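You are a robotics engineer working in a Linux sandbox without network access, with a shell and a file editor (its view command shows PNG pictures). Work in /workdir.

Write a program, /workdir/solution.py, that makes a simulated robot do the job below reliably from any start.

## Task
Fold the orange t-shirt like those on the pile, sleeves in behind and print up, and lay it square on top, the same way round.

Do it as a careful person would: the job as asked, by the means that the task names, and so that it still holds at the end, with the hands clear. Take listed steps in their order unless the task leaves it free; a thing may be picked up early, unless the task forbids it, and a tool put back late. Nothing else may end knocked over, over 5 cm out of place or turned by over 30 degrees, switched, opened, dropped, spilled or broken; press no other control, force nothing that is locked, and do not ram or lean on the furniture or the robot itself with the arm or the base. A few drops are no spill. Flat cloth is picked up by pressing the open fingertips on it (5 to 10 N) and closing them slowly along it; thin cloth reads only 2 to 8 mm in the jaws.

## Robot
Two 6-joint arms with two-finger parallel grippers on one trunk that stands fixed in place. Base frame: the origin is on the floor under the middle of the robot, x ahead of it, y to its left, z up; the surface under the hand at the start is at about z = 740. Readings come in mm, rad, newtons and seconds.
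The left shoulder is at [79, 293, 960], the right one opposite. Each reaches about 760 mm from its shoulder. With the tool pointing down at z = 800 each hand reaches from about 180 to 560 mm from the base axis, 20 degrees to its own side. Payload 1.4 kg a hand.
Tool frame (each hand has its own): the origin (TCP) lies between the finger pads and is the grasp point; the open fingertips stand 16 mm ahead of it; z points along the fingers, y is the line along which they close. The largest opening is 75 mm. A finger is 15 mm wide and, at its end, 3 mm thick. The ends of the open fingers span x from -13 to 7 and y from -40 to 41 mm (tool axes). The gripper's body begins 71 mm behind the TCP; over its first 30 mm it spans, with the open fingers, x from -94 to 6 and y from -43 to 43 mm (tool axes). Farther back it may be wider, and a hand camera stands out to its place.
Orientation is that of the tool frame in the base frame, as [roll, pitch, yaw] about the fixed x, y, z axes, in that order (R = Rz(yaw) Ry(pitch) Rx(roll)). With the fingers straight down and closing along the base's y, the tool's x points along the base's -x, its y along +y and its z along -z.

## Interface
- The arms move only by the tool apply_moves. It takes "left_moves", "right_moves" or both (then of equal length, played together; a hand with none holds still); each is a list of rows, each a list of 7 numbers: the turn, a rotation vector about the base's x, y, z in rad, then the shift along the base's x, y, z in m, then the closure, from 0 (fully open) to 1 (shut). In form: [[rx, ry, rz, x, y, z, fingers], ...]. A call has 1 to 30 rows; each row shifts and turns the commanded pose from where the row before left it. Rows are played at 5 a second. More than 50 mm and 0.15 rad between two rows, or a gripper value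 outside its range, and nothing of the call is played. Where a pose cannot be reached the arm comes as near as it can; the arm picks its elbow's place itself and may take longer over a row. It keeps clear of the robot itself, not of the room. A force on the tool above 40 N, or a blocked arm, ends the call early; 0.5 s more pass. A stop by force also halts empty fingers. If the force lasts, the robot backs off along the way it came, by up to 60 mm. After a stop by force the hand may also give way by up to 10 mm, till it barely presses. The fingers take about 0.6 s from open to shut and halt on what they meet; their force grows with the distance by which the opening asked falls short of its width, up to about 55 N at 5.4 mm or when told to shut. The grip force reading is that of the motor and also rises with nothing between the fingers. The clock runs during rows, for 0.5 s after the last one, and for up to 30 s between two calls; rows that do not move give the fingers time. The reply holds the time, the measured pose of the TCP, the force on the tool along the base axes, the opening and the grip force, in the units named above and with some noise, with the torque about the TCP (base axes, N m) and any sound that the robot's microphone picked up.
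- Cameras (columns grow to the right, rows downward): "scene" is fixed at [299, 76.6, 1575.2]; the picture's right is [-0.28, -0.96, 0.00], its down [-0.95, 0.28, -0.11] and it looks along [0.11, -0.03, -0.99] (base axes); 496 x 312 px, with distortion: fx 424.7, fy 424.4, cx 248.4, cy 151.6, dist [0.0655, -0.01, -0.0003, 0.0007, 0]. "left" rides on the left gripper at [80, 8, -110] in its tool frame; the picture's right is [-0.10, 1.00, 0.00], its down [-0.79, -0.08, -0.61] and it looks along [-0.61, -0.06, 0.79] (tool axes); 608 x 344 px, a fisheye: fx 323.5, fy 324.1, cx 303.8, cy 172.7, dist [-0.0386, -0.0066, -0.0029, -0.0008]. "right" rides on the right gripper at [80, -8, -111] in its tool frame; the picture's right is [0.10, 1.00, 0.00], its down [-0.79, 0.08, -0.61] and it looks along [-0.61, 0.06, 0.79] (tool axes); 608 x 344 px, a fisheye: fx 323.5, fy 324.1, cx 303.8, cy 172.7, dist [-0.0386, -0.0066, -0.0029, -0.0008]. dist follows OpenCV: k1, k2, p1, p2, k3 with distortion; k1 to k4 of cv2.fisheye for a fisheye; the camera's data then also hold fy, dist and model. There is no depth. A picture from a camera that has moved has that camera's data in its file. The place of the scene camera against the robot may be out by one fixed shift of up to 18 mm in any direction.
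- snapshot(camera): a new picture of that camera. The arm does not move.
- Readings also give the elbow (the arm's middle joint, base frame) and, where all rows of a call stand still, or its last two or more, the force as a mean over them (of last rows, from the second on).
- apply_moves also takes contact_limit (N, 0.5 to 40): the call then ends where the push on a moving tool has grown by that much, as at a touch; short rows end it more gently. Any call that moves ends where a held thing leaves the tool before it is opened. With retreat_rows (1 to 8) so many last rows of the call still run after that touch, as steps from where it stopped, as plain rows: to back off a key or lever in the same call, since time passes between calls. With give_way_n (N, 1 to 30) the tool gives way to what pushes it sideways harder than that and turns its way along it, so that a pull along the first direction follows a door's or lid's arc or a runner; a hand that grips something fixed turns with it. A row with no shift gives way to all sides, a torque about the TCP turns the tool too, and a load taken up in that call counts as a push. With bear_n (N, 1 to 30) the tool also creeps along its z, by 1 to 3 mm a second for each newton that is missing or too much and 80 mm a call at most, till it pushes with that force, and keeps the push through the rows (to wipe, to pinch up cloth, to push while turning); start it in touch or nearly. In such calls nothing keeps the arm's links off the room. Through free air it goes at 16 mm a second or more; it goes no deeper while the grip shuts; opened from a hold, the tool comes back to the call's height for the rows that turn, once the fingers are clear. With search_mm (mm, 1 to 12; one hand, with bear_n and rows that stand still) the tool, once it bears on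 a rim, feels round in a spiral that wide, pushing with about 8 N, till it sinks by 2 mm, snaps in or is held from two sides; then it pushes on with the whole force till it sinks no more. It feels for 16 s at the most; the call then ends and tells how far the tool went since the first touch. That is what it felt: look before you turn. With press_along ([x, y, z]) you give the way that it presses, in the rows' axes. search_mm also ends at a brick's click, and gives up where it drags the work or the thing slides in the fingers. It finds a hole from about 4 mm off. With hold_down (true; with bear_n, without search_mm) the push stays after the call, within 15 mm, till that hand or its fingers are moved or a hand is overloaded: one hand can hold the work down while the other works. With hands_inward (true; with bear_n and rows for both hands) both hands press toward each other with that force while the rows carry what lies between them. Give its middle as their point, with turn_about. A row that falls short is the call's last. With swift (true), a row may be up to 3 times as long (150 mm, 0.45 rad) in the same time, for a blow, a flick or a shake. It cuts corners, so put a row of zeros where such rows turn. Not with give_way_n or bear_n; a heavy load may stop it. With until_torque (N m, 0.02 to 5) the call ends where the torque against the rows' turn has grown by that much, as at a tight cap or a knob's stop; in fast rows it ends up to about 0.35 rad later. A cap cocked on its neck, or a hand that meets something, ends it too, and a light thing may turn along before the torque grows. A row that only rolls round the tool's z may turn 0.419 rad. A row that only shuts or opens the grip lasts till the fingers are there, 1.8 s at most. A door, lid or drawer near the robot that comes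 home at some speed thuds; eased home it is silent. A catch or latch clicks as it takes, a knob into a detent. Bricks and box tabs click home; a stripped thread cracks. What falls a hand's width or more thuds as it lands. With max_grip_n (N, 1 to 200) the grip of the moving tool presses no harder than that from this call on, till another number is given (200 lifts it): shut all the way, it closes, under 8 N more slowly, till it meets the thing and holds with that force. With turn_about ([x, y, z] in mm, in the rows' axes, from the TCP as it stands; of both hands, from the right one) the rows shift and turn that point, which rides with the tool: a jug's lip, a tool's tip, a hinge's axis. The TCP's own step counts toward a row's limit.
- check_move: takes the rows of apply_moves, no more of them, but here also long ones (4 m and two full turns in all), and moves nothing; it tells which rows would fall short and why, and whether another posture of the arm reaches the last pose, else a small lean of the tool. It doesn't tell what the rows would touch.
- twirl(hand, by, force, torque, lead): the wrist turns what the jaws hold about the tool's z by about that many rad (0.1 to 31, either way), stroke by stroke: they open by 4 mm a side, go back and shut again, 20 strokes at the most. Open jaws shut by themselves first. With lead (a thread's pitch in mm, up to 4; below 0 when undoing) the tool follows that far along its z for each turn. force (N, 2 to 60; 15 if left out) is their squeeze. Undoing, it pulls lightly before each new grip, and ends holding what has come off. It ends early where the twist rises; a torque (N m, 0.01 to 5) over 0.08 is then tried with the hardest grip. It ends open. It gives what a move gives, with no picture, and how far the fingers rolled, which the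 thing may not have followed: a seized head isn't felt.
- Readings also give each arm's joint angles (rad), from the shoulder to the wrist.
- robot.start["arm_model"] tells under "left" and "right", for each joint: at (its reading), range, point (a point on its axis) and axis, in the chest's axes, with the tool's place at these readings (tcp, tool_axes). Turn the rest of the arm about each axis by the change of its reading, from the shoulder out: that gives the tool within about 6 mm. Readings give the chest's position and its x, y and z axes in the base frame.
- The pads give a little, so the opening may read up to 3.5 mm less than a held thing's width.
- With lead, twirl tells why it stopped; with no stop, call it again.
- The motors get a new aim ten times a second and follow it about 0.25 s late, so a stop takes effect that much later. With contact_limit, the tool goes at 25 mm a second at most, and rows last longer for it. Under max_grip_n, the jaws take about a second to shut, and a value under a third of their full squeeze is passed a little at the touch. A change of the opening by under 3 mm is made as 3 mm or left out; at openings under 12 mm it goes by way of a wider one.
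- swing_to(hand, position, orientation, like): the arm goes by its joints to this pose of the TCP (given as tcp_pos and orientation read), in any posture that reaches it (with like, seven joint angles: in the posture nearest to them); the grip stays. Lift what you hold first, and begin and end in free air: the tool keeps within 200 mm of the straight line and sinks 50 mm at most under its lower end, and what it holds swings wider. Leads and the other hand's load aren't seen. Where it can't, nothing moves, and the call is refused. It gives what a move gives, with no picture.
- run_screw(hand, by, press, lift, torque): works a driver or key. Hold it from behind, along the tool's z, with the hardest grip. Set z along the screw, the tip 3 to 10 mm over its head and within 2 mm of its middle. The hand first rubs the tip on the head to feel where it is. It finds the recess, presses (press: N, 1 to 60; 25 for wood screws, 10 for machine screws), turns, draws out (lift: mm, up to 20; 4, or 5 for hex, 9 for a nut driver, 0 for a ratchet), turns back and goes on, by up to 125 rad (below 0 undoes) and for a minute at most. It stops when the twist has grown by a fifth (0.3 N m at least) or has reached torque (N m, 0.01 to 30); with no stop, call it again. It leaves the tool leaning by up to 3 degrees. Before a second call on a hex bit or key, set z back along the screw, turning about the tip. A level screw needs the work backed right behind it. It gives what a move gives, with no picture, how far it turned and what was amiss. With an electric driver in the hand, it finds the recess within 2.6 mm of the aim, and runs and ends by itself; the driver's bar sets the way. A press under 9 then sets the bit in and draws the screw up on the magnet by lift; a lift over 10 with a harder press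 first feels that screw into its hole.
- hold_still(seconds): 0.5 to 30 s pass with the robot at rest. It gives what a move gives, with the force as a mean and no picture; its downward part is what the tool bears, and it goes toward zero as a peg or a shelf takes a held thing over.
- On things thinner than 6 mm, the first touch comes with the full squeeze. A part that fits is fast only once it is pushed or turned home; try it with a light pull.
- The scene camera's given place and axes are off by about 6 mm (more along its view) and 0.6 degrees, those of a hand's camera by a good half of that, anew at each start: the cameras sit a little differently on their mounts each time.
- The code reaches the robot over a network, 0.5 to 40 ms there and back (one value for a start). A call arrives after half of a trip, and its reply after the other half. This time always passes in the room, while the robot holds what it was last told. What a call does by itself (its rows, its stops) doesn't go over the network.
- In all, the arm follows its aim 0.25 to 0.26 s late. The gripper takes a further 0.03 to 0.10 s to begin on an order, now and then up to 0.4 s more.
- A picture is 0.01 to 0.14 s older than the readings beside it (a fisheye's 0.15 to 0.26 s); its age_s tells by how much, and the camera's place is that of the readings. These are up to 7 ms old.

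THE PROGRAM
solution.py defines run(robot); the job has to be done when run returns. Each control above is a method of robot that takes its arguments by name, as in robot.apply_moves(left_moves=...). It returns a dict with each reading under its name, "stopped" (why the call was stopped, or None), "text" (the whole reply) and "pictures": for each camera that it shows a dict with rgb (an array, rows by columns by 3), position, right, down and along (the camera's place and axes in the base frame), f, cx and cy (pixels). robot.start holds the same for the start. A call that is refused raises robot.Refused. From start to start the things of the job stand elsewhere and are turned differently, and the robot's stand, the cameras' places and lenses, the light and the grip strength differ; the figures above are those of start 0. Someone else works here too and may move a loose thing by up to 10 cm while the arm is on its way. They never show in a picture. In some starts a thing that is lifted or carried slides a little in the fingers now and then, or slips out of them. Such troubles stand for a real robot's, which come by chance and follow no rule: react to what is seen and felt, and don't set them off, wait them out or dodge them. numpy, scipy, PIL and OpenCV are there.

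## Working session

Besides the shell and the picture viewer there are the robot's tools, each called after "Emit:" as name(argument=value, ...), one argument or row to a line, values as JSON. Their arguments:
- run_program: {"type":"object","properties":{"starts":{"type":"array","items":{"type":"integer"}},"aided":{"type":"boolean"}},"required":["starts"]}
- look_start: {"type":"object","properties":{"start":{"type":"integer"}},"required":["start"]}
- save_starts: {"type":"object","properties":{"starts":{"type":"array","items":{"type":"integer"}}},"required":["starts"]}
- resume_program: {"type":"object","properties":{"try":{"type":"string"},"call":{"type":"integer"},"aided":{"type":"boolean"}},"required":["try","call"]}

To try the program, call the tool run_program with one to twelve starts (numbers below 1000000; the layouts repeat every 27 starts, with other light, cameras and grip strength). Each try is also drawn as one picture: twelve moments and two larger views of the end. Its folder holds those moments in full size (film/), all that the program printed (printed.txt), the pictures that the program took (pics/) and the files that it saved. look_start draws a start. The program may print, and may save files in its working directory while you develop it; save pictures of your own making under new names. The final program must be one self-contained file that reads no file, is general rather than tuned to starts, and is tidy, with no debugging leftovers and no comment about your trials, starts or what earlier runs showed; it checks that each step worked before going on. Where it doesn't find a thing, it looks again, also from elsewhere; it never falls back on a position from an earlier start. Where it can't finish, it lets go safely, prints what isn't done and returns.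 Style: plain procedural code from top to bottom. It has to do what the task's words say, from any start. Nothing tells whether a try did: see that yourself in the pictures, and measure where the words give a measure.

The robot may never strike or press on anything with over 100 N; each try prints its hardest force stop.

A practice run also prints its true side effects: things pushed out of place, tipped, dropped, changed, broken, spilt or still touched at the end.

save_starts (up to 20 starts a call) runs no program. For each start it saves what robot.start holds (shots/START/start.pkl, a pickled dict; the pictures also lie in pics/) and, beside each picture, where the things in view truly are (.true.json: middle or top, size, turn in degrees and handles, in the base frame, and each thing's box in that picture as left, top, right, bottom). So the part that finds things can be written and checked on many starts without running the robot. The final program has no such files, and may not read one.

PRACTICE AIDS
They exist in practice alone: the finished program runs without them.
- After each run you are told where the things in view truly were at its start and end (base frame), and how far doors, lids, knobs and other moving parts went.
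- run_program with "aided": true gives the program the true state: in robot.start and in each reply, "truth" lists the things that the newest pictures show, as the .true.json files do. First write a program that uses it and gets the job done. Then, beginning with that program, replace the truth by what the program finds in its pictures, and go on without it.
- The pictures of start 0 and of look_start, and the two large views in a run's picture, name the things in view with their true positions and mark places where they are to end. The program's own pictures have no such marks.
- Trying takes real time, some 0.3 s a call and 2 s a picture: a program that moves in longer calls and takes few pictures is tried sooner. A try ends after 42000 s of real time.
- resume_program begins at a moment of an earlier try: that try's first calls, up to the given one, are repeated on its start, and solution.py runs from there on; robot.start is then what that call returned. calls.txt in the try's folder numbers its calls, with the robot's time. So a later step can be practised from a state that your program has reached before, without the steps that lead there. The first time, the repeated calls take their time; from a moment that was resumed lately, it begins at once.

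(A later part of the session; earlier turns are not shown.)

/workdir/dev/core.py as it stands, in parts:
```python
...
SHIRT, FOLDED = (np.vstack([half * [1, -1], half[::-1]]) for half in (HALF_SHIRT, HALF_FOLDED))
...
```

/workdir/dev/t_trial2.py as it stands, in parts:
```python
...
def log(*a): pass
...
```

View /workdir/tmp/m.png

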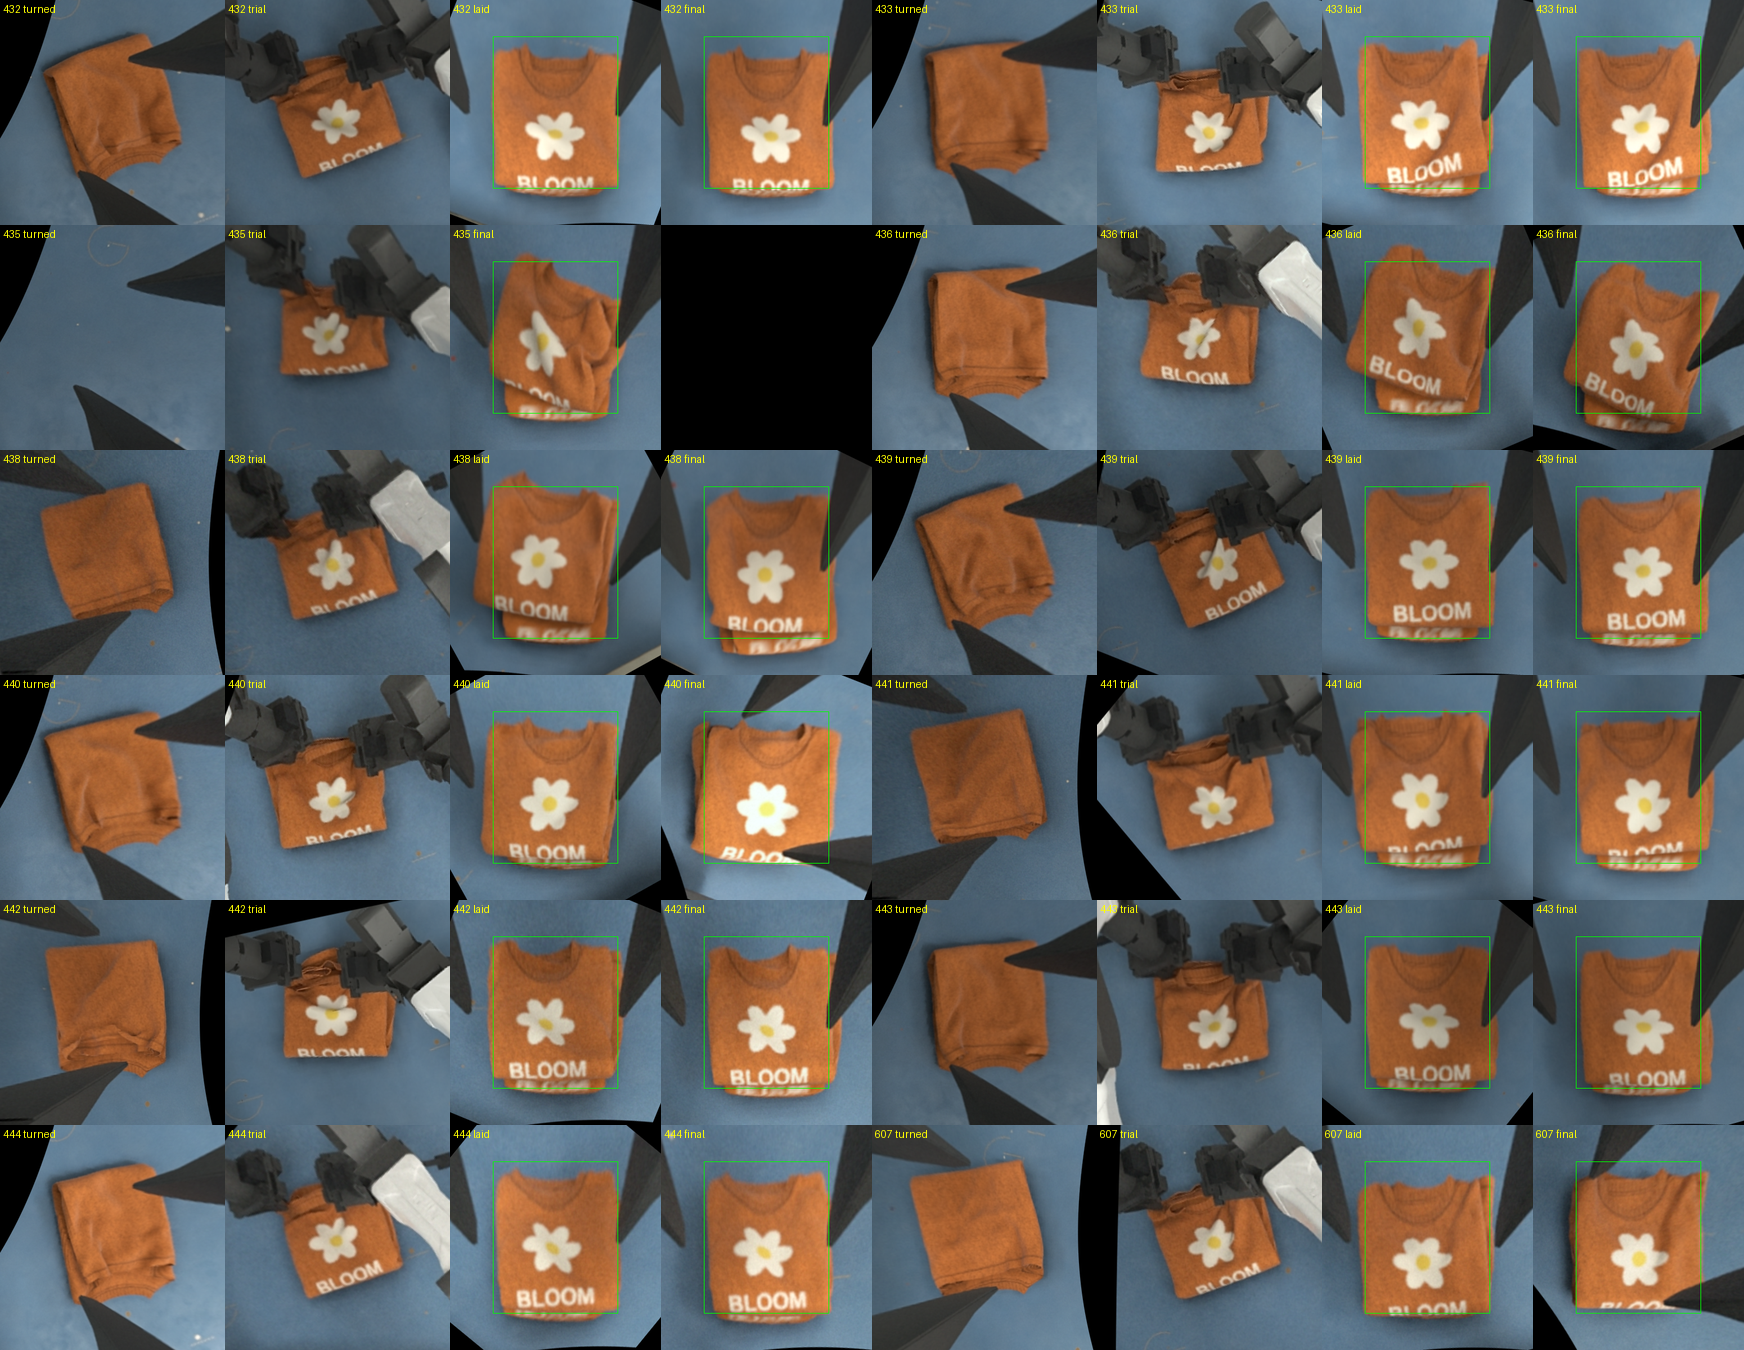

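```bash
cd /workdir/dev; python3 layq.py 049 432 433 436 438 439 440 441 442 443 444 607; sed -n '/STEP laying/,/STEP putting/p' ../runs/049_start435/log.txt | grep -v "offset\|creep left\|creep right" | cut -c1-200
```

```text
432 0 0 yaw 21 top [-1, 4] [-1, 4] [-1.  6.] -0.8 hang low [-25, -90] z843 | fold 3,10 far 206,211 neck [202, -2] hem [201, 195] sides [-93, -93, 85, 96] top 818
      trial [181. 191.] [[-5, 98], [-3, -92], [146, 95], [156, -92]] neck [127, -2] pinch ['143.  70.', '142. -77.']
433 1 0 yaw 14 top [-2, 1] [-2, 1] [-2.  5.] -2.0 hang low [29, 94] z858 | fold 8,21 far 202,207 neck [213, 21] hem [205, 178] sides [-91, -87, 100, 105] top 821
      trial [227. 190.] [[-8, 106], [6, -82], [150, 108], [178, -85]] neck [146, 9] pinch ['153.  79.', '160. -46.']
436 4 0 yaw -23 top [2, -4] [2, -4] [ 1. -2.] -0.9 hang low [-26, -87] z826 | fold 14,67 far 199,246 neck [225, -31] hem [219, 198] sides [-111, -61, 67, 118] top 825
      trial [216. 186.] [[-10, 94], [-6, -94], [116, 99], [163, -97]] neck [119, -20] pinch ['124.  60.', '145. -60.']
438 6 0 yaw -29 top [1, 1] [1, 1] [0. 3.] -1.0 hang low [-22, -93] z840 | fold 20,65 far 211,239 neck [234, 2] hem [239, 208] sides [-96, -55, 98, 128] top 817
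      trial [209. 185.] [[-5, 104], [-2, -86], [143, 97], [160, -88]] neck [126, 0] pinch ['138.  58.', '143. -58.']
439 7 0 yaw 14 top [12, 4] [13, 3] [12.  6.] -1.2 hang low [-11, 96] z838 | fold 29,32 far 222,240 neck [241, 7] hem [210, 204] sides [-100, -87, 87, 93] top 814
      trial [226. 186.] [[6, 96], [14, -92], [169, 92], [176, -95]] neck [147, -1] pinch ['160.  73.', '152. -50.']
440 8 0 yaw -29 top [2, -6] [2, -6] [ 2. -5.] -0.8 hang low [19, 93] z866 | fold 4,23 far 203,222 neck [209, -12] hem [220, 184] sides [-99, -76, 104, 109] top 822
      trial [222. 205.] [[-9, -85], [-2, 104], [145, 97], [162, -98]] neck [130, -27] pinch ['134.  51.', '143. -70.']
441 9 0 yaw -6 top [3, -5] [3, -5] [ 3. -2.] -1.6 hang low [-13, -87] z844 | fold 23,34 far 229,238 neck [224, 16] hem [223, 228] sides [-96, -91, 93, 106] top 817
      trial [172. 202.] [[4, 99], [7, -92], [165, 104], [171, -102]] neck [152, 1] pinch ['157.  72.', '155. -60.']
442 10 0 yaw 22 top [11, -1] [11, -1] [10.  2.] -1.4 hang low [-14, -83] z837 | fold 25,26 far 216,221 neck [215, 20] hem [208, 221] sides [-105, -87, 91, 96] top 818
      trial [219. 194.] [[2, 98], [6, -81], [138, 101], [170, -92]] neck [127, 15] pinch ['129.  80.', '140. -53.']
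443 11 0 yaw 39 top [6, 5] [6, 5] [5. 7.] -0.9 hang low [-2, 86] z824 | fold 17,22 far 210,210 neck [213, 3] hem [208, 197] sides [-101, -97, 88, 91] top 822
      trial [219. 192.] [[0, 99], [4, -88], [158, 97], [164, -94]] neck [160, -6] pinch ['153.  63.', '151. -56.']
444 12 0 yaw 39 top [-2, 9] [-2, 9] [-2. 10.] -0.4 hang low [-35, -84] z827 | fold 4,8 far 207,209 neck [213, 14] hem [177, 166] sides [-90, -79, 87, 94] top 820
      trial [215. 184.] [[-17, 90], [-13, -77], [148, 95], [150, -84]] neck [124, 12] pinch ['149.  70.', '137. -59.']
607 13 0 yaw -13 top [16, 0] [16, 0] [16.  2.] -1.0 hang low [28, 101] z835 | fold 12,21 far 205,218 neck [208, 17] hem [196, 216] sides [-100, -96, 94, 98] top 815
      trial [219. 198.] [[7, 95], [12, -95], [173, 96], [176, -104]] neck [153, 2] pinch ['157.  68.', '148. -53.']
STEP laying the shirt on the pile
 c159 look_at t=202/2157 |l [582 370 961] e=[-2  2  4] re=2 tilt=15 op=74.8
 c162 park t=208/2172 |l [284 437 926] e=[ 4 -3 -4] re=2 tilt=1 op=74.8
{'name': 'orange t-shirt', 'centre': [614.0, 249.0, 751.0], 'corners': [[503.0, 336.0, 746.0], [515.0, 148.0, 749.0], [711.0, 161.0, 746.0], [701.0, 346.0, 762.0]], 'top_z': 776.0, 'own_corners': [[52
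MEASURE [ 715.7  249.6 -177.9] 219 187
KEEP turned call 163
 c164 clasp t=213/2185 |l [486 307 864] e=[-6 -2 -2] re=2 tilt=62 op=56.8 |r [510 169 869] e=[ 5 -8  4] re=1 tilt=63 op=57.1
 c165 clasp t=214/2187 |l [491 308 828] e=[-1 -1 -1] re=0 tilt=63 op=56.8 |r [504 179 824] e=[-2  1 -5] re=1 tilt=62 op=57.1
 c166 clasp t=214/2189 |l [492 309 814] e=[0 0 1] re=0 tilt=63 op=56.8 |r [507 181 819] e=[1 3 6] re=1 tilt=64 op=57.1
 c170 clasp t=216/2216 |l [499 306 783] e=[1 2 2] re=1 tilt=64 op=56.8 |r [507 195 785] e=[3 1 4] re=1 tilt=64 op=57.1
 c171 touch_down t=217/2285 |l [500 306 777] e=[ 1  0 -6] re=1 tilt=64 op=56.8 |r [510 200 785] e=[ 3  5 -1] re=2 tilt=65 op=56.8
 c172 touch_down t=219/2354 |l [502 305 777] e=[1 0 0] re=1 tilt=65 op=56.4 |r [512 202 785] e=[2 2 0] re=1 tilt=67 op=56.8
 c175 creep t=220/2408 |l [515 306 777] e=[-1  2  0] re=0 tilt=65 op=56.8 |r [522 206 785] e=[-4  5  0] re=1 tilt=68 op=56.8
 c176 creep t=221/2454 |l [533 303 778] e=[ 4 -1  1] re=0 tilt=65 op=56.8 |r [535 208 785] e=[-1  3  0] re=1 tilt=68 op=56.8
 c177 creep t=223/2498 |l [544 302 777] e=[-3  1 -1] re=0 tilt=65 op=56.8 |r [549 206 785] e=[0 2 0] re=0 tilt=68 op=56.8
 c178 creep t=224/2534 |l [556 301 777] e=[2 0 0] re=0 tilt=65 op=56.8 |r [559 204 785] e=[1 2 0] re=1 tilt=69 op=56.8
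 c181 clasp t=226/2653 |l [571 304 755] e=[ 3 -1 -6] re=0 tilt=65 op=7.8 |r [573 197 765] e=[ 0 -3 -5] re=1 tilt=68 op=5.1
   held left [ 68. -28.] 7.8
   held right [64. 27.] 5.1
 c184 clasp t=227/2700 |r [574 197 766] e=[1 0 1] re=0 tilt=68 op=13.6
 c185 clasp t=229/2791 |r [509 193 766] e=[13 -3  4] re=2 tilt=70 op=13.3
 c186 clasp t=230/2852 |r [491 178 781] e=[-13 -16 -48] re=7 tilt=56 op=57.1
 c187 clasp t=231/2906 |r [498 188 799] e=[ -6  -6 -14] re=3 tilt=60 op=57.1
 c189 clasp t=232/2977 |r [513 221 803] e=[ 2  6 22] re=3 tilt=65 op=57.1
 c190 touch_down t=234/3043 |r [513 221 790] e=[  0   0 -13] re=0 tilt=65 op=57.1
 c191 touch_down t=236/3104 |r [515 225 787] e=[ 3  4 -4] re=2 tilt=66 op=57.1
 c192 touch_down t=237/3174 |r [518 228 786] e=[2 3 0] re=2 tilt=68 op=57.1
 c195 creep t=238/3225 |r [528 231 787] e=[-3  4  0] re=1 tilt=69 op=57.1
 c196 creep t=240/3278 |r [541 232 787] e=[0 3 0] re=1 tilt=70 op=57.1
 c197 creep t=241/3336 |r [555 231 787] e=[0 2 0] re=0 tilt=70 op=57.1
 c198 creep t=242/3393 |r [569 228 787] e=[0 2 0] re=0 tilt=70 op=57.1
 c199 creep t=243/3450 |r [577 224 787] e=[ 0  2 -1] re=0 tilt=71 op=57.1
 c202 clasp t=245/3591 |r [589 219 764] e=[-1 -2 -7] re=1 tilt=70 op=5.8
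   held left [ 69. -29.] 7.8
   held right [73. 27.] 5.8
pinch [330.8 252.3   2.1] {'left': array([166.,  43.]), 'right': array([163., -43.])}
 c205 lay_on_pile t=247/3709 |l [574 302 763] e=[ 21   2 -57] re=22 tilt=65 op=7.8 |r [589 222 793] e=[ 19   7 -32] re=30 tilt=91 op=5.4
   !! right hand OOR: row 5 (row 5: the arm can't take that pose from this posture; short by 1.0 mm and 0.122 rad)
   !! the right forearm leant on something, up to 15 N
   !! stopped in row 5 (right hand): the arm was blocked; the commanded pose is now the measured one
 c206 lay_down t=250/3875 |l [574 300 764] e=[ 2 -4 -1] re=0 tilt=66 op=7.8 |r [591 228 805] e=[ 1  8 26] re=36 tilt=94 op=5.4
   !! right hand OOR: row 2 (row 2: the arm can't take that pose from this posture; short by 4.0 mm and 0.105 rad)
   !! the right forearm leant on something, up to 16 N
   !! stopped in row 2 (right hand): the arm was blocked; the commanded pose is now the measured one
TROUBLE a move was stopped (stopped in row 2 (right hand): the arm was blocked; the commanded pose is now the measured one)
 c207 let_go t=251/3942 |l [575 301 766] e=[1 1 2] re=0 tilt=66 op=29.9 |r [591 228 805] e=[0 0 0] re=0 tilt=94 op=29.6
 c208 park t=252/3980 |l [573 301 769] e=[ 293 -139 -161] re=144 tilt=65 op=30.3 |r [592 229 828] e=[ 312  669 -102] re=153 tilt=99 op=29.6
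   !! right hand OOR: row 1 (row 1: the arm can't take that pose from this posture; short by 2.0 mm and 0.052 rad)
   !! the right forearm leant on something, up to 5 N
 c209 park t=254/4035 |l [545 323 786] e=[ 265 -117 -144] re=128 tilt=62 op=74.8 |r [556 140 812] e=[ 276  580 -118] re=135 tilt=90 op=73.4
   !! the right forearm leant on something, up to 7 N
STEP laying the shirt on the pile
 c210 look_at t=256/4039 |l [576 366 955] e=[-7  0 -3] re=2 tilt=14 op=74.8
 c213 park t=261/4055 |l [281 441 927] e=[ 1  1 -3] re=1 tilt=1 op=74.8
{'name': 'orange t-shirt', 'centre': [654.0, 244.0, 754.0], 'corners': [[554.0, 326.0, 752.0], [561.0, 142.0, 754.0], [748.0, 153.0, 754.0], [745.0, 337.0, 763.0]], 'top_z': 778.0, 'own_corners': [[56
MEASURE [ 755.2  238.3 -179.9] 197 192
KEEP turned call 214
 c215 clasp t=266/4110 |l [551 304 866] e=[-4 -3  1] re=1 tilt=63 op=56.8 |r [557 159 855] e=[  2  -7 -10] re=1 tilt=62 op=58.5
 c216 clasp t=267/4112 |l [553 307 827] e=[-2  0 -3] re=1 tilt=63 op=56.8 |r [556 170 857] e=[ 2  4 28] re=2 tilt=65 op=58.5
 c217 clasp t=268/4114 |l [555 308 815] e=[1 1 1] re=0 tilt=63 op=56.8 |r [554 164 804] e=[ 0 -2 -9] re=1 tilt=62 op=58.5
 c221 clasp t=270/4154 |l [556 293 786] e=[4 2 5] re=1 tilt=64 op=56.8 |r [563 200 791] e=[ 4  2 10] re=2 tilt=65 op=58.5
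 c222 touch_down t=271/4233 |l [554 293 777] e=[-2 -1 -9] re=0 tilt=64 op=56.8 |r [565 203 787] e=[ 2  3 -4] re=1 tilt=66 op=58.5
 c223 touch_down t=273/4293 |l [555 293 777] e=[1 0 0] re=1 tilt=65 op=56.8 |r [567 205 787] e=[ 2  2 -1] re=1 tilt=67 op=58.1
 c226 creep t=274/4339 |l [566 293 777] e=[-3  2  0] re=0 tilt=65 op=56.8 |r [580 208 788] e=[-1  3  1] re=1 tilt=68 op=58.5
 c227 creep t=275/4371 |l [581 292 777] e=[1 1 0] re=0 tilt=65 op=56.8 |r [595 206 787] e=[1 0 0] re=0 tilt=68 op=58.1
 c228 creep t=276/4397 |l [596 289 777] e=[0 1 0] re=0 tilt=65 op=56.8 |r [608 204 788] e=[0 1 0] re=0 tilt=69 op=58.1
 c229 creep t=277/4430 |l [607 286 777] e=[ 0 -1  0] re=0 tilt=65 op=56.8 |r [617 202 787] e=[ 3 -1  0] re=0 tilt=69 op=58.1
 c232 clasp t=279/4486 |l [612 285 766] e=[-8 -5  5] re=1 tilt=65 op=32.0 |r [619 199 776] e=[-11   2   4] re=1 tilt=69 op=32.6
   !! right hand OOR: row 3 (row 3: the arm is stretched; short by 1.0 mm and 0.0 rad)
 c233 clasp t=285/4741 |l [613 285 762] e=[ 0  0 -4] re=1 tilt=64 op=7.5 |r [617 198 766] e=[ -3  -2 -10] re=2 tilt=67 op=6.1
   held left [ 55. -32.] 7.5
   held right [52. 26.] 6.1
pinch [364.6 241.1   0.1] {'left': array([175.,  44.]), 'right': array([178., -44.])}
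 c236 lay_on_pile t=288/4833 |l [608 284 763] e=[ 16   0 -64] re=18 tilt=61 op=7.5 |r [617 204 803] e=[ 20   7 -28] re=30 tilt=94 op=4.4
   !! right hand OOR: row 5 (row 5: the arm can't take that pose from this posture; short by 0.0 mm and 0.122 rad)
   !! the right forearm leant on something, up to 16 N
 c240 lay_on_pile t=293/4945 |l [553 278 958] e=[ 0 -5 -1] re=1 tilt=28 op=7.1 |r [548 193 915] e=[ -9  -2 -46] re=4 tilt=65 op=4.4
   !! the right forearm leant on something, up to 10 N
 c241 lay_on_pile t=297/5043 |l [324 286 965] e=[2 1 6] re=1 tilt=26 op=7.1 |r [328 189 948] e=[  5  -8 -14] re=3 tilt=34 op=4.1
 c245 lay_on_pile t=300/5128 |l [515 287 774] e=[0 2 6] re=1 tilt=26 op=7.1 |r [510 199 785] e=[-9  2 17] re=1 tilt=51 op=4.1
 c246 lay_on_pile t=302/5156 |l [565 288 770] e=[1 2 2] re=0 tilt=26 op=7.1 |r [568 203 779] e=[ 1  6 11] re=2 tilt=63 op=4.1
TRIAL {'name': 'orange t-shirt', 'centre': [518.0, 250.0, 755.0], 'corners': [[428.0, 340.0, 759.0], [448.0, 154.0, 748.0], [588.0, 161.0, 750.0], [574.0, 339.0, 759.0]], 'top_z': 807.0, 'own_corners'
MEASURE [441.  242.5   3.8] 195 166
wrap 14
pinch left [175.  44.] [566. 288. 770.] [128.  37.]
wrap 21
pinch right [178. -44.] [569. 203. 779.] [125. -48.]
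KEEP trial call 250
 c251 lay_on_pile t=307/5274 |l [502 282 953] e=[ -4  -4 -18] re=3 tilt=26 op=7.1 |r [514 192 943] e=[  5  -9 -31] re=2 tilt=57 op=4.1
 c252 lay_on_pile t=311/5352 |l [ 308 -134  992] e=[30 20 21] re=8 tilt=28 op=7.1 |r [ 307 -233  983] e=[-11  -4   9] re=3 tilt=27 op=4.1
{'name': 'orange t-shirt', 'centre': [316.0, -172.0, 912.0], 'corners': [[293.0, -73.0, 833.0], [312.0, -273.0, 965.0], [335.0, -276.0, 940.0], [324.0, -72.0, 851.0]], 'top_z': 1026.0, 'own_corners': 
TOP {'name': 'folded orange t-shirt', 'centre': [398.0, -130.0, 771.0], 'size': [189.0, 229.0, 21.0], 'yaw': -63.0, 'tilt': 0, 'foot_top_z': [761.0, 782.0]}
KEEP hang call 256
 c257 lay_down t=314/5447 |l [410 -93 816] e=[27  6  6] re=7 tilt=28 op=7.1 |r [ 403 -189  812] e=[-22 -16   2] re=4 tilt=27 op=4.1
 c258 lay_down t=315/5498 |l [428 -77 811] e=[23 11  1] re=6 tilt=27 op=7.5 |r [ 419 -173  809] e=[-27 -12  -1] re=6 tilt=28 op=4.4
{'name': 'orange t-shirt', 'centre': [389.0, -130.0, 799.0], 'corners': [[308.0, -59.0, 793.0], [326.0, -233.0, 810.0], [445.0, -218.0, 805.0], [431.0, -30.0, 801.0]], 'top_z': 845.0, 'own_corners': [
TOP {'name': 'folded orange t-shirt', 'centre': [398.0, -130.0, 771.0], 'size': [189.0, 229.0, 21.0], 'yaw': -63.0, 'tilt': 0, 'foot_top_z': [761.0, 782.0]}
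 c261 lay_down t=317/5558 |l [479 -36 814] e=[34 31 -9] re=11 tilt=25 op=25.2 |r [ 437 -163  812] e=[-49 -22 -12] re=14 tilt=26 op=25.5
 c262 lay_down t=318/5586 |l [487 -35 839] e=[ 47  34 -58] re=13 tilt=27 op=27.2 |r [ 431 -172  842] e=[-51 -29 -55] re=16 tilt=27 op=27.5
   !! stopped in row 3 (left hand): the arm was blocked (hand on the other arm); the commanded pose is now the measured one
TROUBLE a move was stopped (stopped in row 3 (left hand): the arm was blocked (hand on the other arm); the commanded pose is now the measured one)
 c263 let_go t=320/5622 |l [492 -30 839] e=[5 5 0] re=1 tilt=27 op=30.3 |r [ 438 -168  839] e=[ 7  4 -3] re=2 tilt=26 op=30.6
 c264 park t=324/5651 |l [268 428 925] e=[-12 -12  -5] re=4 tilt=4 op=73.1 |r [ 291 -434  918] e=[ 11   6 -12] re=2 tilt=2 op=72.8
STEP laying the shirt on the pile
 c265 look_at t=329/5661 |l [613 364 961] e=[1 5 5] re=1 tilt=19 op=73.1
 c268 park t=334/5677 |l [284 439 925] e=[ 4 -1 -5] re=1 tilt=1 op=73.1
{'name': 'orange t-shirt', 'centre': [399.0, -125.0, 797.0], 'corners': [[314.0, -49.0, 789.0], [328.0, -230.0, 810.0], [502.0, -197.0, 792.0], [492.0, -21.0, 788.0]], 'top_z': 837.0, 'own_corners': [
TROUBLE the shirt was not found
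 c270 let_go t=336/5681 |l [284 439 925] e=[-1  0  0] re=0 tilt=1 op=73.1 |r [ 291 -435  918] e=[0 0 0] re=0 tilt=2 op=72.8
 c271 park t=336/5683 |l [277 438 927] e=[-3 -2 -3] re=0 tilt=0 op=73.1 |r [ 276 -439  928] e=[-4  1 -2] re=1 tilt=1 op=72.8
STEP putting the pile back
```

```bash
cd /workdir/dev; cat > smo.py <<'EOF'
import sys,re,ast,glob,numpy as np
run=sys.argv[1]
for st in sys.argv[2:]:
    X=open(glob.glob(f'/workdir/runs/{run}_start{st}*')[0]+'/log.txt').read()
    if 'STEP smooth' not in X: continue
    post=X.split('KEEP hang')[-1].split('STEP putting')[0]
    t=[ast.literal_eval(l[4:]) for l in post.split('\n') if l.startswith('TOP')][0]
    a=np.radians(t['yaw']+90); R=np.array([[np.cos(a),-np.sin(a)],[np.sin(a),np.cos(a)]]); w=lambda p:((np.array(p)[...,:2]-t['centre'][:2])@R+[114,0]).round().astype(int).tolist()
    print(st,'yaw',t['yaw']+90)
    for l in post.split('\n'):
        if l.startswith('{'):
            f=ast.literal_eval(l); print('     SHIRT',sorted(w(f['corners'])),'neck',w(f['neck']),'hem',w(f['own_corners'][:2]),'top',f['top_z'])
        elif l.startswith(' c') and l.split()[1] in('lay_down','smooth_out','stroke','touch_down'):
            s=f'   {l.split()[0]:5} {l.split()[1]:10}'
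            for h,p,e,re_,tl,op in re.findall(r'\|(\w) \[(.*?)\] e=\[(.*?)\] re=(\d+) tilt=(\d+) op=(\S+)',l):
                p=np.array(p.split(),float); e=np.array(e.split(),float); q=w(p); e2=e[:2]@R
                s+=f' {h}: {q[0]:4.0f} {q[1]:4.0f} h{p[2]-782:3.0f} e {e2[0]:3.0f} {e2[1]:3.0f} {e[2]:3.0f} t{tl} o{op:5}'
            print(s)
EOF
python3 smo.py 049 436 438 440 441 439 433 432
```

```text
436 yaw -24.0
   c250  lay_down   l:  113   63 h 33 e   1  -1   5 t26 o7.9   r:  131  -57 h 29 e  -8  -1   1 t25 o6.6  
   c251  lay_down   l:  131   63 h 27 e  -5  -1  -1 t29 o7.9   r:  162  -55 h 28 e  -1  -0   0 t26 o6.6  
     SHIRT [[-6, -84], [8, 106], [143, 94], [165, -95]] neck [134, -12] hem [[134, 44], [161, -76]] top 846.0
   c254  lay_down   l:  184   63 h 41 e   4  -2  -1 t36 o28.2  r:  212  -56 h 42 e   4  -1   1 t26 o27.9 
   c255  lay_down   l:  177   66 h 95 e   1   0 -20 t37 o28.2  r:  204  -59 h105 e   1  -4 -10 t25 o27.9 
   c256  smooth_out l:  155   84 h121 e  -1  -0   1 t34 o19.8  r:  164  -73 h125 e   5   3   5 t26 o20.5 
     SHIRT [[-4, -76], [23, 111], [196, -94], [218, 84]] neck [200, -10] hem [[196, 41], [193, -77]] top 824.0
   c259  smooth_out l:  145   59 h 98 e   2   2  23 t33 o19.8  r:  143  -44 h 83 e   1   4   8 t27 o20.5 
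   c260  smooth_out l:  140   57 h 26 e  -3   1  -6 t30 o19.8  r:  142  -48 h 32 e  -1   1   0 t26 o20.5 
   c261  smooth_out l:  141   57 h 23 e  -1   1   3 t30 o19.8  r:  144  -47 h 20 e   0   0   0 t26 o20.5 
   c262  smooth_out l:  175   54 h 23 e  -1  -9   3 t34 o19.8  r:  176  -57 h 16 e  -3  -3  -4 t25 o20.5 
   c265  smooth_out l:  167   63 h 66 e   2   2 -19 t34 o19.8  r:  170  -57 h 77 e   2  -5  -8 t25 o20.5 
   c266  smooth_out l:  144   64 h 74 e   1   7  -1 t32 o19.8  r:  144  -43 h 79 e   0   4   4 t27 o20.5 
   c267  smooth_out l:  144   53 h 52 e   3  -3  20 t31 o19.8  r:  142  -44 h 41 e  -1   3   9 t27 o20.5 
   c268  smooth_out l:  142   54 h 19 e   1  -2   3 t30 o19.8  r:  142  -49 h 14 e  -2  -1  -2 t26 o20.5 
   c269  smooth_out l:  168   55 h 21 e  -9  -7   5 t34 o19.8  r:  177  -55 h 14 e  -1  -2  -2 t25 o20.5 
   c272  smooth_out l:  168   65 h 59 e   4   4 -26 t34 o19.8  r:  168  -56 h 76 e   2  -5  -9 t25 o20.5 
     SHIRT [[13, -59], [63, 121], [198, -106], [243, 73]] neck [224, -26] hem [[216, 33], [197, -87]] top 825.0
438 yaw -30.0
   c233  lay_down   l:  124   54 h 32 e  -2  -3   4 t27 o7.8   r:  137  -63 h 28 e  -4  -5   0 t25 o7.4  
   c234  lay_down   l:  147   58 h 31 e  -3   1   3 t30 o7.8   r:  164  -57 h 27 e   0   0  -1 t26 o7.4  
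     SHIRT [[1, -85], [17, 104], [156, 96], [169, -89]] neck [136, 1] hem [[142, 68], [160, -73]] top 843.0
   c237  lay_down   l:  199   59 h 35 e   4   0  -6 t36 o28.2  r:  210  -56 h 42 e   0   1   0 t26 o27.8 
   c238  lay_down   l:  194   61 h106 e   4   2  -9 t39 o28.0  r:  205  -57 h107 e   0  -1  -8 t25 o27.8 
   c239  smooth_out l:  156   80 h111 e  -2  -0  -9 t33 o20.0  r:  164  -76 h125 e   4   3   5 t27 o19.8 
     SHIRT [[8, -57], [54, 127], [212, -89], [247, 83]] neck [220, 4] hem [[235, 62], [207, -77]] top 824.0
   c242  smooth_out l:  148   52 h 93 e   4  -0  18 t32 o20.0  r:  144  -53 h 82 e  -1  -0   7 t27 o19.8 
   c243  smooth_out l:  143   52 h 38 e  -0   1   6 t30 o20.0  r:  145  -50 h 33 e  -0   2   1 t26 o19.8 
   c244  smooth_out l:  144   52 h 21 e   0   0   1 t29 o20.0  r:  144  -53 h 20 e  -1  -0   0 t26 o19.8 
   c245  smooth_out l:  166   51 h 19 e -12  -8  -1 t33 o20.2  r:  177  -59 h 17 e  -4  -1  -3 t26 o19.8 
   c248  smooth_out l:  174   61 h 67 e   8   4 -18 t34 o20.0  r:  169  -58 h 78 e   1  -2  -7 t26 o19.8 
   c249  smooth_out l:  143   56 h 73 e  -0   4  -2 t30 o20.0  r:  149  -50 h 78 e   3   2   3 t26 o19.8 
   c250  smooth_out l:  148   53 h 50 e   5   2  18 t30 o20.0  r:  148  -52 h 39 e   3   1   7 t27 o19.8 
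   c251  smooth_out l:  144   50 h 20 e   0  -2   4 t29 o20.0  r:  144  -52 h 16 e   0   0   0 t26 o19.8 
   c252  smooth_out l:  173   50 h 19 e  -6  -8   3 t34 o20.0  r:  173  -57 h 13 e  -6   0  -3 t25 o19.8 
   c255  smooth_out l:  169   57 h 65 e   3   1 -20 t34 o20.0  r:  170  -60 h 77 e   2  -5  -8 t25 o19.8 
     SHIRT [[20, -58], [62, 127], [212, -95], [237, 100]] neck [233, 3] hem [[237, 62], [209, -80]] top 817.0
440 yaw -30.0
   c237  lay_down   l:  122   56 h 30 e   2  -1   2 t26 o5.9   r:  133  -70 h 27 e  -7  -6  -1 t25 o7.8  
   c238  lay_down   l:  140   60 h 30 e  -4   2   2 t27 o5.9   r:  164  -62 h 27 e   1   0  -1 t26 o7.8  
     SHIRT [[-7, -70], [15, 113], [157, 107], [173, -88]] neck [148, -9] hem [[144, 72], [164, -79]] top 856.0
   c241  lay_down   l:  193   57 h 42 e   3  -2   1 t33 o28.5  r:  210  -62 h 42 e   2   0   0 t26 o27.8 
   c242  lay_down   l:  186   59 h105 e   2   0 -10 t35 o28.5  r:  203  -65 h107 e   1  -3  -8 t25 o27.8 
   c243  smooth_out l:  155   86 h115 e  -2  -1  -5 t31 o20.0  r:  162  -69 h126 e   3   4   6 t27 o19.6 
     SHIRT [[-2, -74], [15, 112], [200, -85], [217, 109]] neck [197, -3] hem [[209, 77], [181, -76]] top 824.0
   c246  smooth_out l:  142   61 h 91 e  -0   2  16 t29 o20.0  r:  143  -44 h 81 e   0   1   6 t27 o19.6 
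   c247  smooth_out l:  142   58 h 31 e   0  -1  -1 t27 o20.0  r:  144  -44 h 32 e   0   1   0 t26 o19.6 
   c248  smooth_out l:  145   57 h 26 e   4  -1   6 t27 o20.0  r:  142  -45 h 20 e  -1  -0   0 t26 o19.6 
   c249  smooth_out l:  171   65 h 15 e  -6   0  -5 t29 o20.0  r:  175  -53 h 16 e  -3  -2  -4 t25 o19.6 
   c252  smooth_out l:  164   66 h 66 e  -1   2 -19 t30 o20.0  r:  168  -53 h 76 e   1  -4  -9 t25 o19.6 
   c253  smooth_out l:  143   60 h 81 e   1   2   6 t29 o20.0  r:  145  -42 h 81 e   2   2   6 t27 o19.6 
   c254  smooth_out l:  144   58 h 46 e   2  -1  14 t28 o20.0  r:  143  -43 h 39 e   1   3   7 t27 o19.6 
   c255  smooth_out l:  143   58 h 17 e   0  -1   1 t27 o20.0  r:  143  -44 h 16 e  -0   1   0 t26 o19.6 
   c256  smooth_out l:  174   62 h 15 e  -3  -3  -1 t30 o20.0  r:  174  -51 h 13 e  -4  -0  -3 t26 o19.6 
   c259  smooth_out l:  165   66 h 70 e   0   4 -15 t30 o20.0  r:  169  -53 h 76 e   2  -4  -9 t25 o19.6 
     SHIRT [[3, -71], [19, 114], [202, -91], [218, 112]] neck [207, -4] hem [[216, 93], [183, -78]] top 822.0
441 yaw -8.0
   c205  lay_down   l:  143   73 h 31 e   2  -5   3 t25 o6.8   r:  143  -56 h 31 e  -7  -2   3 t26 o7.0  
   c206  lay_down   l:  163   79 h 27 e  -2  -0  -1 t26 o6.8   r:  173  -53 h 28 e   0   0   0 t26 o7.0  
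     SHIRT [[13, 104], [17, -87], [176, 115], [182, -89]] neck [162, 15] hem [[174, 88], [177, -54]] top 834.0
   c209  lay_down   l:  214   82 h 35 e   4   2  -7 t32 o28.3  r:  220  -51 h 42 e   2   1   1 t26 o27.8 
   c210  lay_down   l:  210   82 h110 e   5   2  -5 t36 o28.3  r:  209  -53 h104 e  -4  -2 -11 t26 o27.8 
   c211  smooth_out l:  151   84 h116 e  -3  -1  -4 t29 o20.0  r:  161  -73 h128 e   2   0   8 t26 o20.0 
     SHIRT [[12, 104], [16, -87], [219, 109], [226, -79]] neck [196, 18] hem [[213, 86], [215, -51]] top 824.0
   c214  smooth_out l:  141   59 h 89 e   1   1  14 t27 o20.0  r:  148  -47 h 83 e   5  -0   8 t27 o20.0 
   c215  smooth_out l:  143   54 h 38 e   4  -4   6 t26 o20.0  r:  143  -45 h 32 e  -1   1   0 t26 o20.0 
   c216  smooth_out l:  141   58 h 19 e   1   0  -1 t26 o20.0  r:  143  -46 h 20 e   0   0   0 t26 o20.0 
   c217  smooth_out l:  169   63 h 15 e  -7  -1  -5 t27 o20.0  r:  170  -51 h 15 e  -9  -0  -5 t26 o19.8 
   c220  smooth_out l:  162   67 h 66 e  -1   5 -19 t28 o20.0  r:  169  -51 h 76 e   3  -2  -9 t26 o20.0 
   c221  smooth_out l:  146   56 h 80 e   5  -1   5 t27 o20.0  r:  146  -46 h 80 e   3  -1   5 t26 o20.0 
   c222  smooth_out l:  140   55 h 47 e   0  -2  15 t27 o20.0  r:  145  -46 h 41 e   2   0   9 t26 o20.0 
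   c223  smooth_out l:  140   57 h 18 e   0   0   2 t26 o20.0  r:  143  -46 h 16 e   0   0   0 t26 o20.0 
   c224  smooth_out l:  171   63 h 13 e  -4  -3  -3 t27 o20.0  r:  168  -49 h 13 e  -9   3  -3 t26 o19.8 
   c227  smooth_out l:  162   67 h 66 e  -1   5 -19 t28 o20.0  r:  169  -51 h 74 e   2  -2 -11 t26 o20.0 
     SHIRT [[17, 95], [33, -93], [222, 114], [237, -83]] neck [220, 24] hem [[217, 90], [226, -53]] top 817.0
439 yaw 13.0
   c208  lay_down   l:  131   70 h 30 e  -4  -0   2 t26 o4.3   r:  132  -55 h 33 e  -6  -3   5 t26 o7.4  
   c209  lay_down   l:  159   69 h 27 e  -0  -2  -1 t27 o4.3   r:  159  -54 h 28 e  -3  -1   0 t26 o7.4  
     SHIRT [[3, 85], [8, -104], [171, 88], [178, -99]] neck [152, -3] hem [[172, 52], [169, -67]] top 830.0
   c212  lay_down   l:  209   72 h 42 e   3   0   1 t26 o28.5  r:  212  -51 h 42 e   6  -0   1 t26 o28.1 
   c213  lay_down   l:  200   77 h 96 e   0   5 -19 t24 o28.5  r:  200  -52 h 98 e  -2   0 -17 t26 o28.1 
   c214  smooth_out l:  146   74 h128 e   0  -3   8 t27 o19.9  r:  153  -81 h127 e   5   2   7 t26 o20.3 
     SHIRT [[2, 84], [7, -104], [200, -90], [203, 76]] neck [207, 2] hem [[194, 50], [185, -72]] top 827.0
   c217  smooth_out l:  132   47 h 92 e   2  -1  17 t27 o19.9  r:  132  -57 h 76 e  -2  -3   1 t26 o20.3 
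   c218  smooth_out l:  131   47 h 32 e  -0  -2   0 t26 o19.9  r:  135  -54 h 44 e   2   1  12 t26 o20.3 
   c219  smooth_out l:  130   48 h 20 e  -0  -1   0 t26 o19.9  r:  135  -55 h 21 e   2  -0   1 t26 o20.3 
   c220  smooth_out l:  163   55 h 18 e  -3  -0  -2 t26 o19.9  r:  159  -58 h 16 e -10   3  -4 t26 o20.3 
   c223  smooth_out l:  156   58 h 67 e   2   5 -18 t25 o19.9  r:  160  -59 h 72 e   3   0 -13 t26 o20.3 
   c224  smooth_out l:  132   47 h 80 e   1  -1   5 t26 o19.9  r:  136  -57 h 81 e   2  -3   6 t26 o20.3 
   c225  smooth_out l:  133   45 h 47 e   1  -3  15 t27 o19.9  r:  136  -54 h 43 e   3   0  11 t26 o20.3 
   c226  smooth_out l:  131   48 h 16 e   1  -0   0 t26 o19.9  r:  133  -55 h 17 e   0   0   1 t26 o20.3 
   c227  smooth_out l:  160   54 h 15 e  -7  -2  -1 t26 o19.9  r:  157  -56 h 15 e -11   4  -1 t26 o20.3 
   c230  smooth_out l:  156   59 h 67 e   2   6 -18 t25 o19.9  r:  160  -59 h 70 e   3  -1 -15 t26 o20.3 
     SHIRT [[15, 81], [21, -106], [207, 91], [229, -88]] neck [228, 5] hem [[196, 49], [193, -78]] top 814.0
433 yaw 12.0
   c206  lay_down   l:  140   76 h 32 e  -2  -3   4 t26 o6.7   r:  150  -47 h 31 e  -8  -1   3 t27 o5.2  
   c207  lay_down   l:  163   78 h 29 e  -2  -2   1 t27 o6.7   r:  183  -44 h 28 e   1   1   0 t27 o5.5  
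     SHIRT [[2, 95], [14, -94], [166, 106], [196, -83]] neck [168, 13] hem [[167, 82], [180, -67]] top 830.0
   c210  lay_down   l:  215   85 h 39 e   5   3  -3 t26 o28.4  r:  231  -42 h 44 e   2   2   2 t26 o27.8 
   c211  lay_down   l:  209   84 h 99 e   3   3 -16 t24 o28.4  r:  221  -44 h100 e  -1  -1 -15 t26 o27.8 
   c212  smooth_out l:  158   78 h128 e  -1  -3   8 t27 o20.3  r:  165  -80 h128 e   1  -1   8 t26 o20.0 
     SHIRT [[1, 95], [14, -94], [202, -84], [207, 96]] neck [198, 20] hem [[199, 80], [180, -68]] top 825.0
   c215  smooth_out l:  146   50 h 86 e   2  -1  11 t28 o20.3  r:  151  -57 h 76 e   3  -5   1 t26 o20.0 
   c216  smooth_out l:  144   53 h 32 e  -1   1   0 t26 o20.3  r:  150  -52 h 40 e   1   1   8 t26 o20.0 
   c217  smooth_out l:  144   52 h 21 e   0   0   1 t26 o20.3  r:  148  -51 h 21 e  -1   0   1 t26 o20.0 
   c218  smooth_out l:  175   57 h 17 e  -5  -2  -3 t26 o20.3  r:  177  -53 h 16 e  -6   3  -4 t26 o20.0 
   c221  smooth_out l:  169   62 h 69 e   2   5 -16 t25 o20.3  r:  173  -58 h 73 e   2  -2 -12 t26 o20.0 
   c222  smooth_out l:  147   51 h 79 e   3  -1   4 t26 o20.3  r:  151  -56 h 80 e   3  -4   5 t26 o20.0 
   c223  smooth_out l:  146   48 h 48 e   0  -3  16 t28 o20.3  r:  150  -53 h 41 e   2  -0   9 t26 o20.0 
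   c224  smooth_out l:  143   51 h 16 e  -1  -1   0 t26 o20.3  r:  149  -53 h 17 e   1  -1   1 t26 o20.0 
   c225  smooth_out l:  174   56 h 15 e  -6  -4  -1 t26 o20.3  r:  172  -52 h 13 e -11   5  -3 t26 o20.0 
   c228  smooth_out l:  169   62 h 68 e   2   6 -17 t25 o20.3  r:  176  -56 h 71 e   5  -1 -14 t26 o20.0 
     SHIRT [[6, 94], [26, -92], [205, 106], [206, -89]] neck [214, 23] hem [[203, 87], [182, -69]] top 821.0
432 yaw 20.0
   c208  lay_down   l:  127   65 h 30 e  -7  -1   2 t25 o8.6   r:  134  -82 h 33 e  -7  -1   5 t26 o7.3  
   c209  lay_down   l:  157   65 h 27 e   0  -2  -1 t26 o8.8   r:  164  -78 h 27 e  -0   2  -1 t26 o7.3  
     SHIRT [[5, -99], [10, 90], [164, 89], [171, -96]] neck [147, -7] hem [[161, 61], [166, -82]] top 835.0
   c212  lay_down   l:  204   70 h 41 e   2   3  -1 t26 o28.2  r:  211  -81 h 43 e   2  -1   1 t26 o28.2 
   c213  lay_down   l:  199   71 h100 e   3   4 -15 t24 o28.2  r:  203  -80 h101 e  -2  -0 -14 t26 o28.2 
   c214  smooth_out l:  159   72 h127 e  -0  -4   7 t26 o20.0  r:  165  -82 h125 e   3   1   5 t26 o20.2 
     SHIRT [[2, -99], [10, 90], [209, -90], [210, 78]] neck [199, -7] hem [[200, 62], [196, -80]] top 823.0
   c217  smooth_out l:  147   47 h 88 e   2  -1  13 t28 o20.0  r:  148  -59 h 77 e   2  -4   2 t26 o20.2 
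   c218  smooth_out l:  148   45 h 41 e   2  -3   9 t27 o20.0  r:  147  -63 h 35 e   2  -7   3 t24 o20.2 
   c219  smooth_out l:  145   47 h 22 e   1  -1   2 t26 o20.0  r:  145  -62 h 15 e  -2  -7  -5 t24 o20.2 
   c220  smooth_out l:  169   51 h 11 e -11  -3  -9 t26 o20.0  r:  181  -49 h 28 e  -1  12   8 t28 o20.2 
   c223  smooth_out l:  170   61 h 66 e   3   9 -19 t24 o20.0  r:  167  -54 h 74 e  -3   5 -11 t28 o20.2 
   c224  smooth_out l:  151   50 h 78 e   6   2   3 t25 o20.0  r:  150  -58 h 81 e   4  -1   6 t26 o20.2 
   c225  smooth_out l:  145   49 h 43 e  -1   1  11 t26 o20.0  r:  148  -57 h 43 e   2  -2  11 t26 o20.2 
   c226  smooth_out l:  142   51 h 14 e  -3   3  -2 t25 o20.2  r:  144  -57 h 14 e  -2  -0  -2 t26 o20.2 
   c227  smooth_out l:  178   47 h 17 e  -2  -8   1 t27 o20.0  r:  181  -62 h 14 e   0   0  -2 t26 o20.2 
   c230  smooth_out l:  171   56 h 70 e   2   3 -15 t25 o20.0  r:  165  -59 h 73 e  -5   1 -12 t26 o20.2 
     SHIRT [[5, -99], [10, 90], [208, -96], [211, 82]] neck [202, -6] hem [[201, 66], [197, -80]] top 818.0
```

```bash
cd /workdir/dev; python3 smo.py 049 442 443 444 607 | grep "SHIRT\|yaw"; python3 - <<'EOF'
from PIL import Image
ims=[Image.open(f'/workdir/runs/049_start{s}/seq.png') for s in (436,438)]
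print([i.size for i in ims])
W=Image.new('RGB',(1860,1440))
for k,i in enumerate(ims): W.paste(i.crop((0,i.height-720,1860,i.height)),(0,720*k))
W.save('/workdir/tmp/m.png')
EOF
```

```text
442 yaw 21.0
     SHIRT [[6, 90], [9, -90], [145, 91], [167, -102]] neck [139, 15] hem [[146, 10], [160, -58]] top 846.0
     SHIRT [[6, 89], [8, -90], [202, 85], [213, -102]] neck [194, 23] hem [[196, 18], [210, -63]] top 820.0
     SHIRT [[13, 89], [17, -89], [203, 99], [213, -102]] neck [204, 22] hem [[197, 18], [212, -63]] top 818.0
443 yaw 38.0
     SHIRT [[1, -107], [8, 82], [167, 88], [169, -103]] neck [171, -13] hem [[168, 46], [167, -75]] top 832.0
     SHIRT [[0, -107], [6, 82], [202, 76], [206, -92]] neck [186, -10] hem [[195, 48], [188, -77]] top 825.0
     SHIRT [[12, -107], [14, 82], [203, 88], [205, -101]] neck [207, -1] hem [[201, 64], [192, -79]] top 822.0
444 yaw 39.0
     SHIRT [[2, -101], [5, 78], [154, -100], [164, 86]] neck [141, 4] hem [[166, 50], [162, -72]] top 839.0
     SHIRT [[1, -101], [3, 78], [188, -92], [192, 87]] neck [201, 8] hem [[177, 51], [167, -74]] top 822.0
     SHIRT [[6, -99], [10, 78], [209, -87], [210, 85]] neck [215, 6] hem [[178, 51], [169, -74]] top 820.0
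607 yaw -14.0
     SHIRT [[-11, 92], [6, -98], [161, 102], [173, -98]] neck [143, 12] hem [[153, 82], [168, -76]] top 829.0
     SHIRT [[-13, 91], [4, -96], [186, 96], [206, -96]] neck [188, 19] hem [[177, 83], [201, -79]] top 821.0
     SHIRT [[-6, 92], [6, -98], [187, 100], [203, -98]] neck [192, 18] hem [[178, 85], [201, -79]] top 815.0
[(1860, 1440), (1860, 1440)]
```

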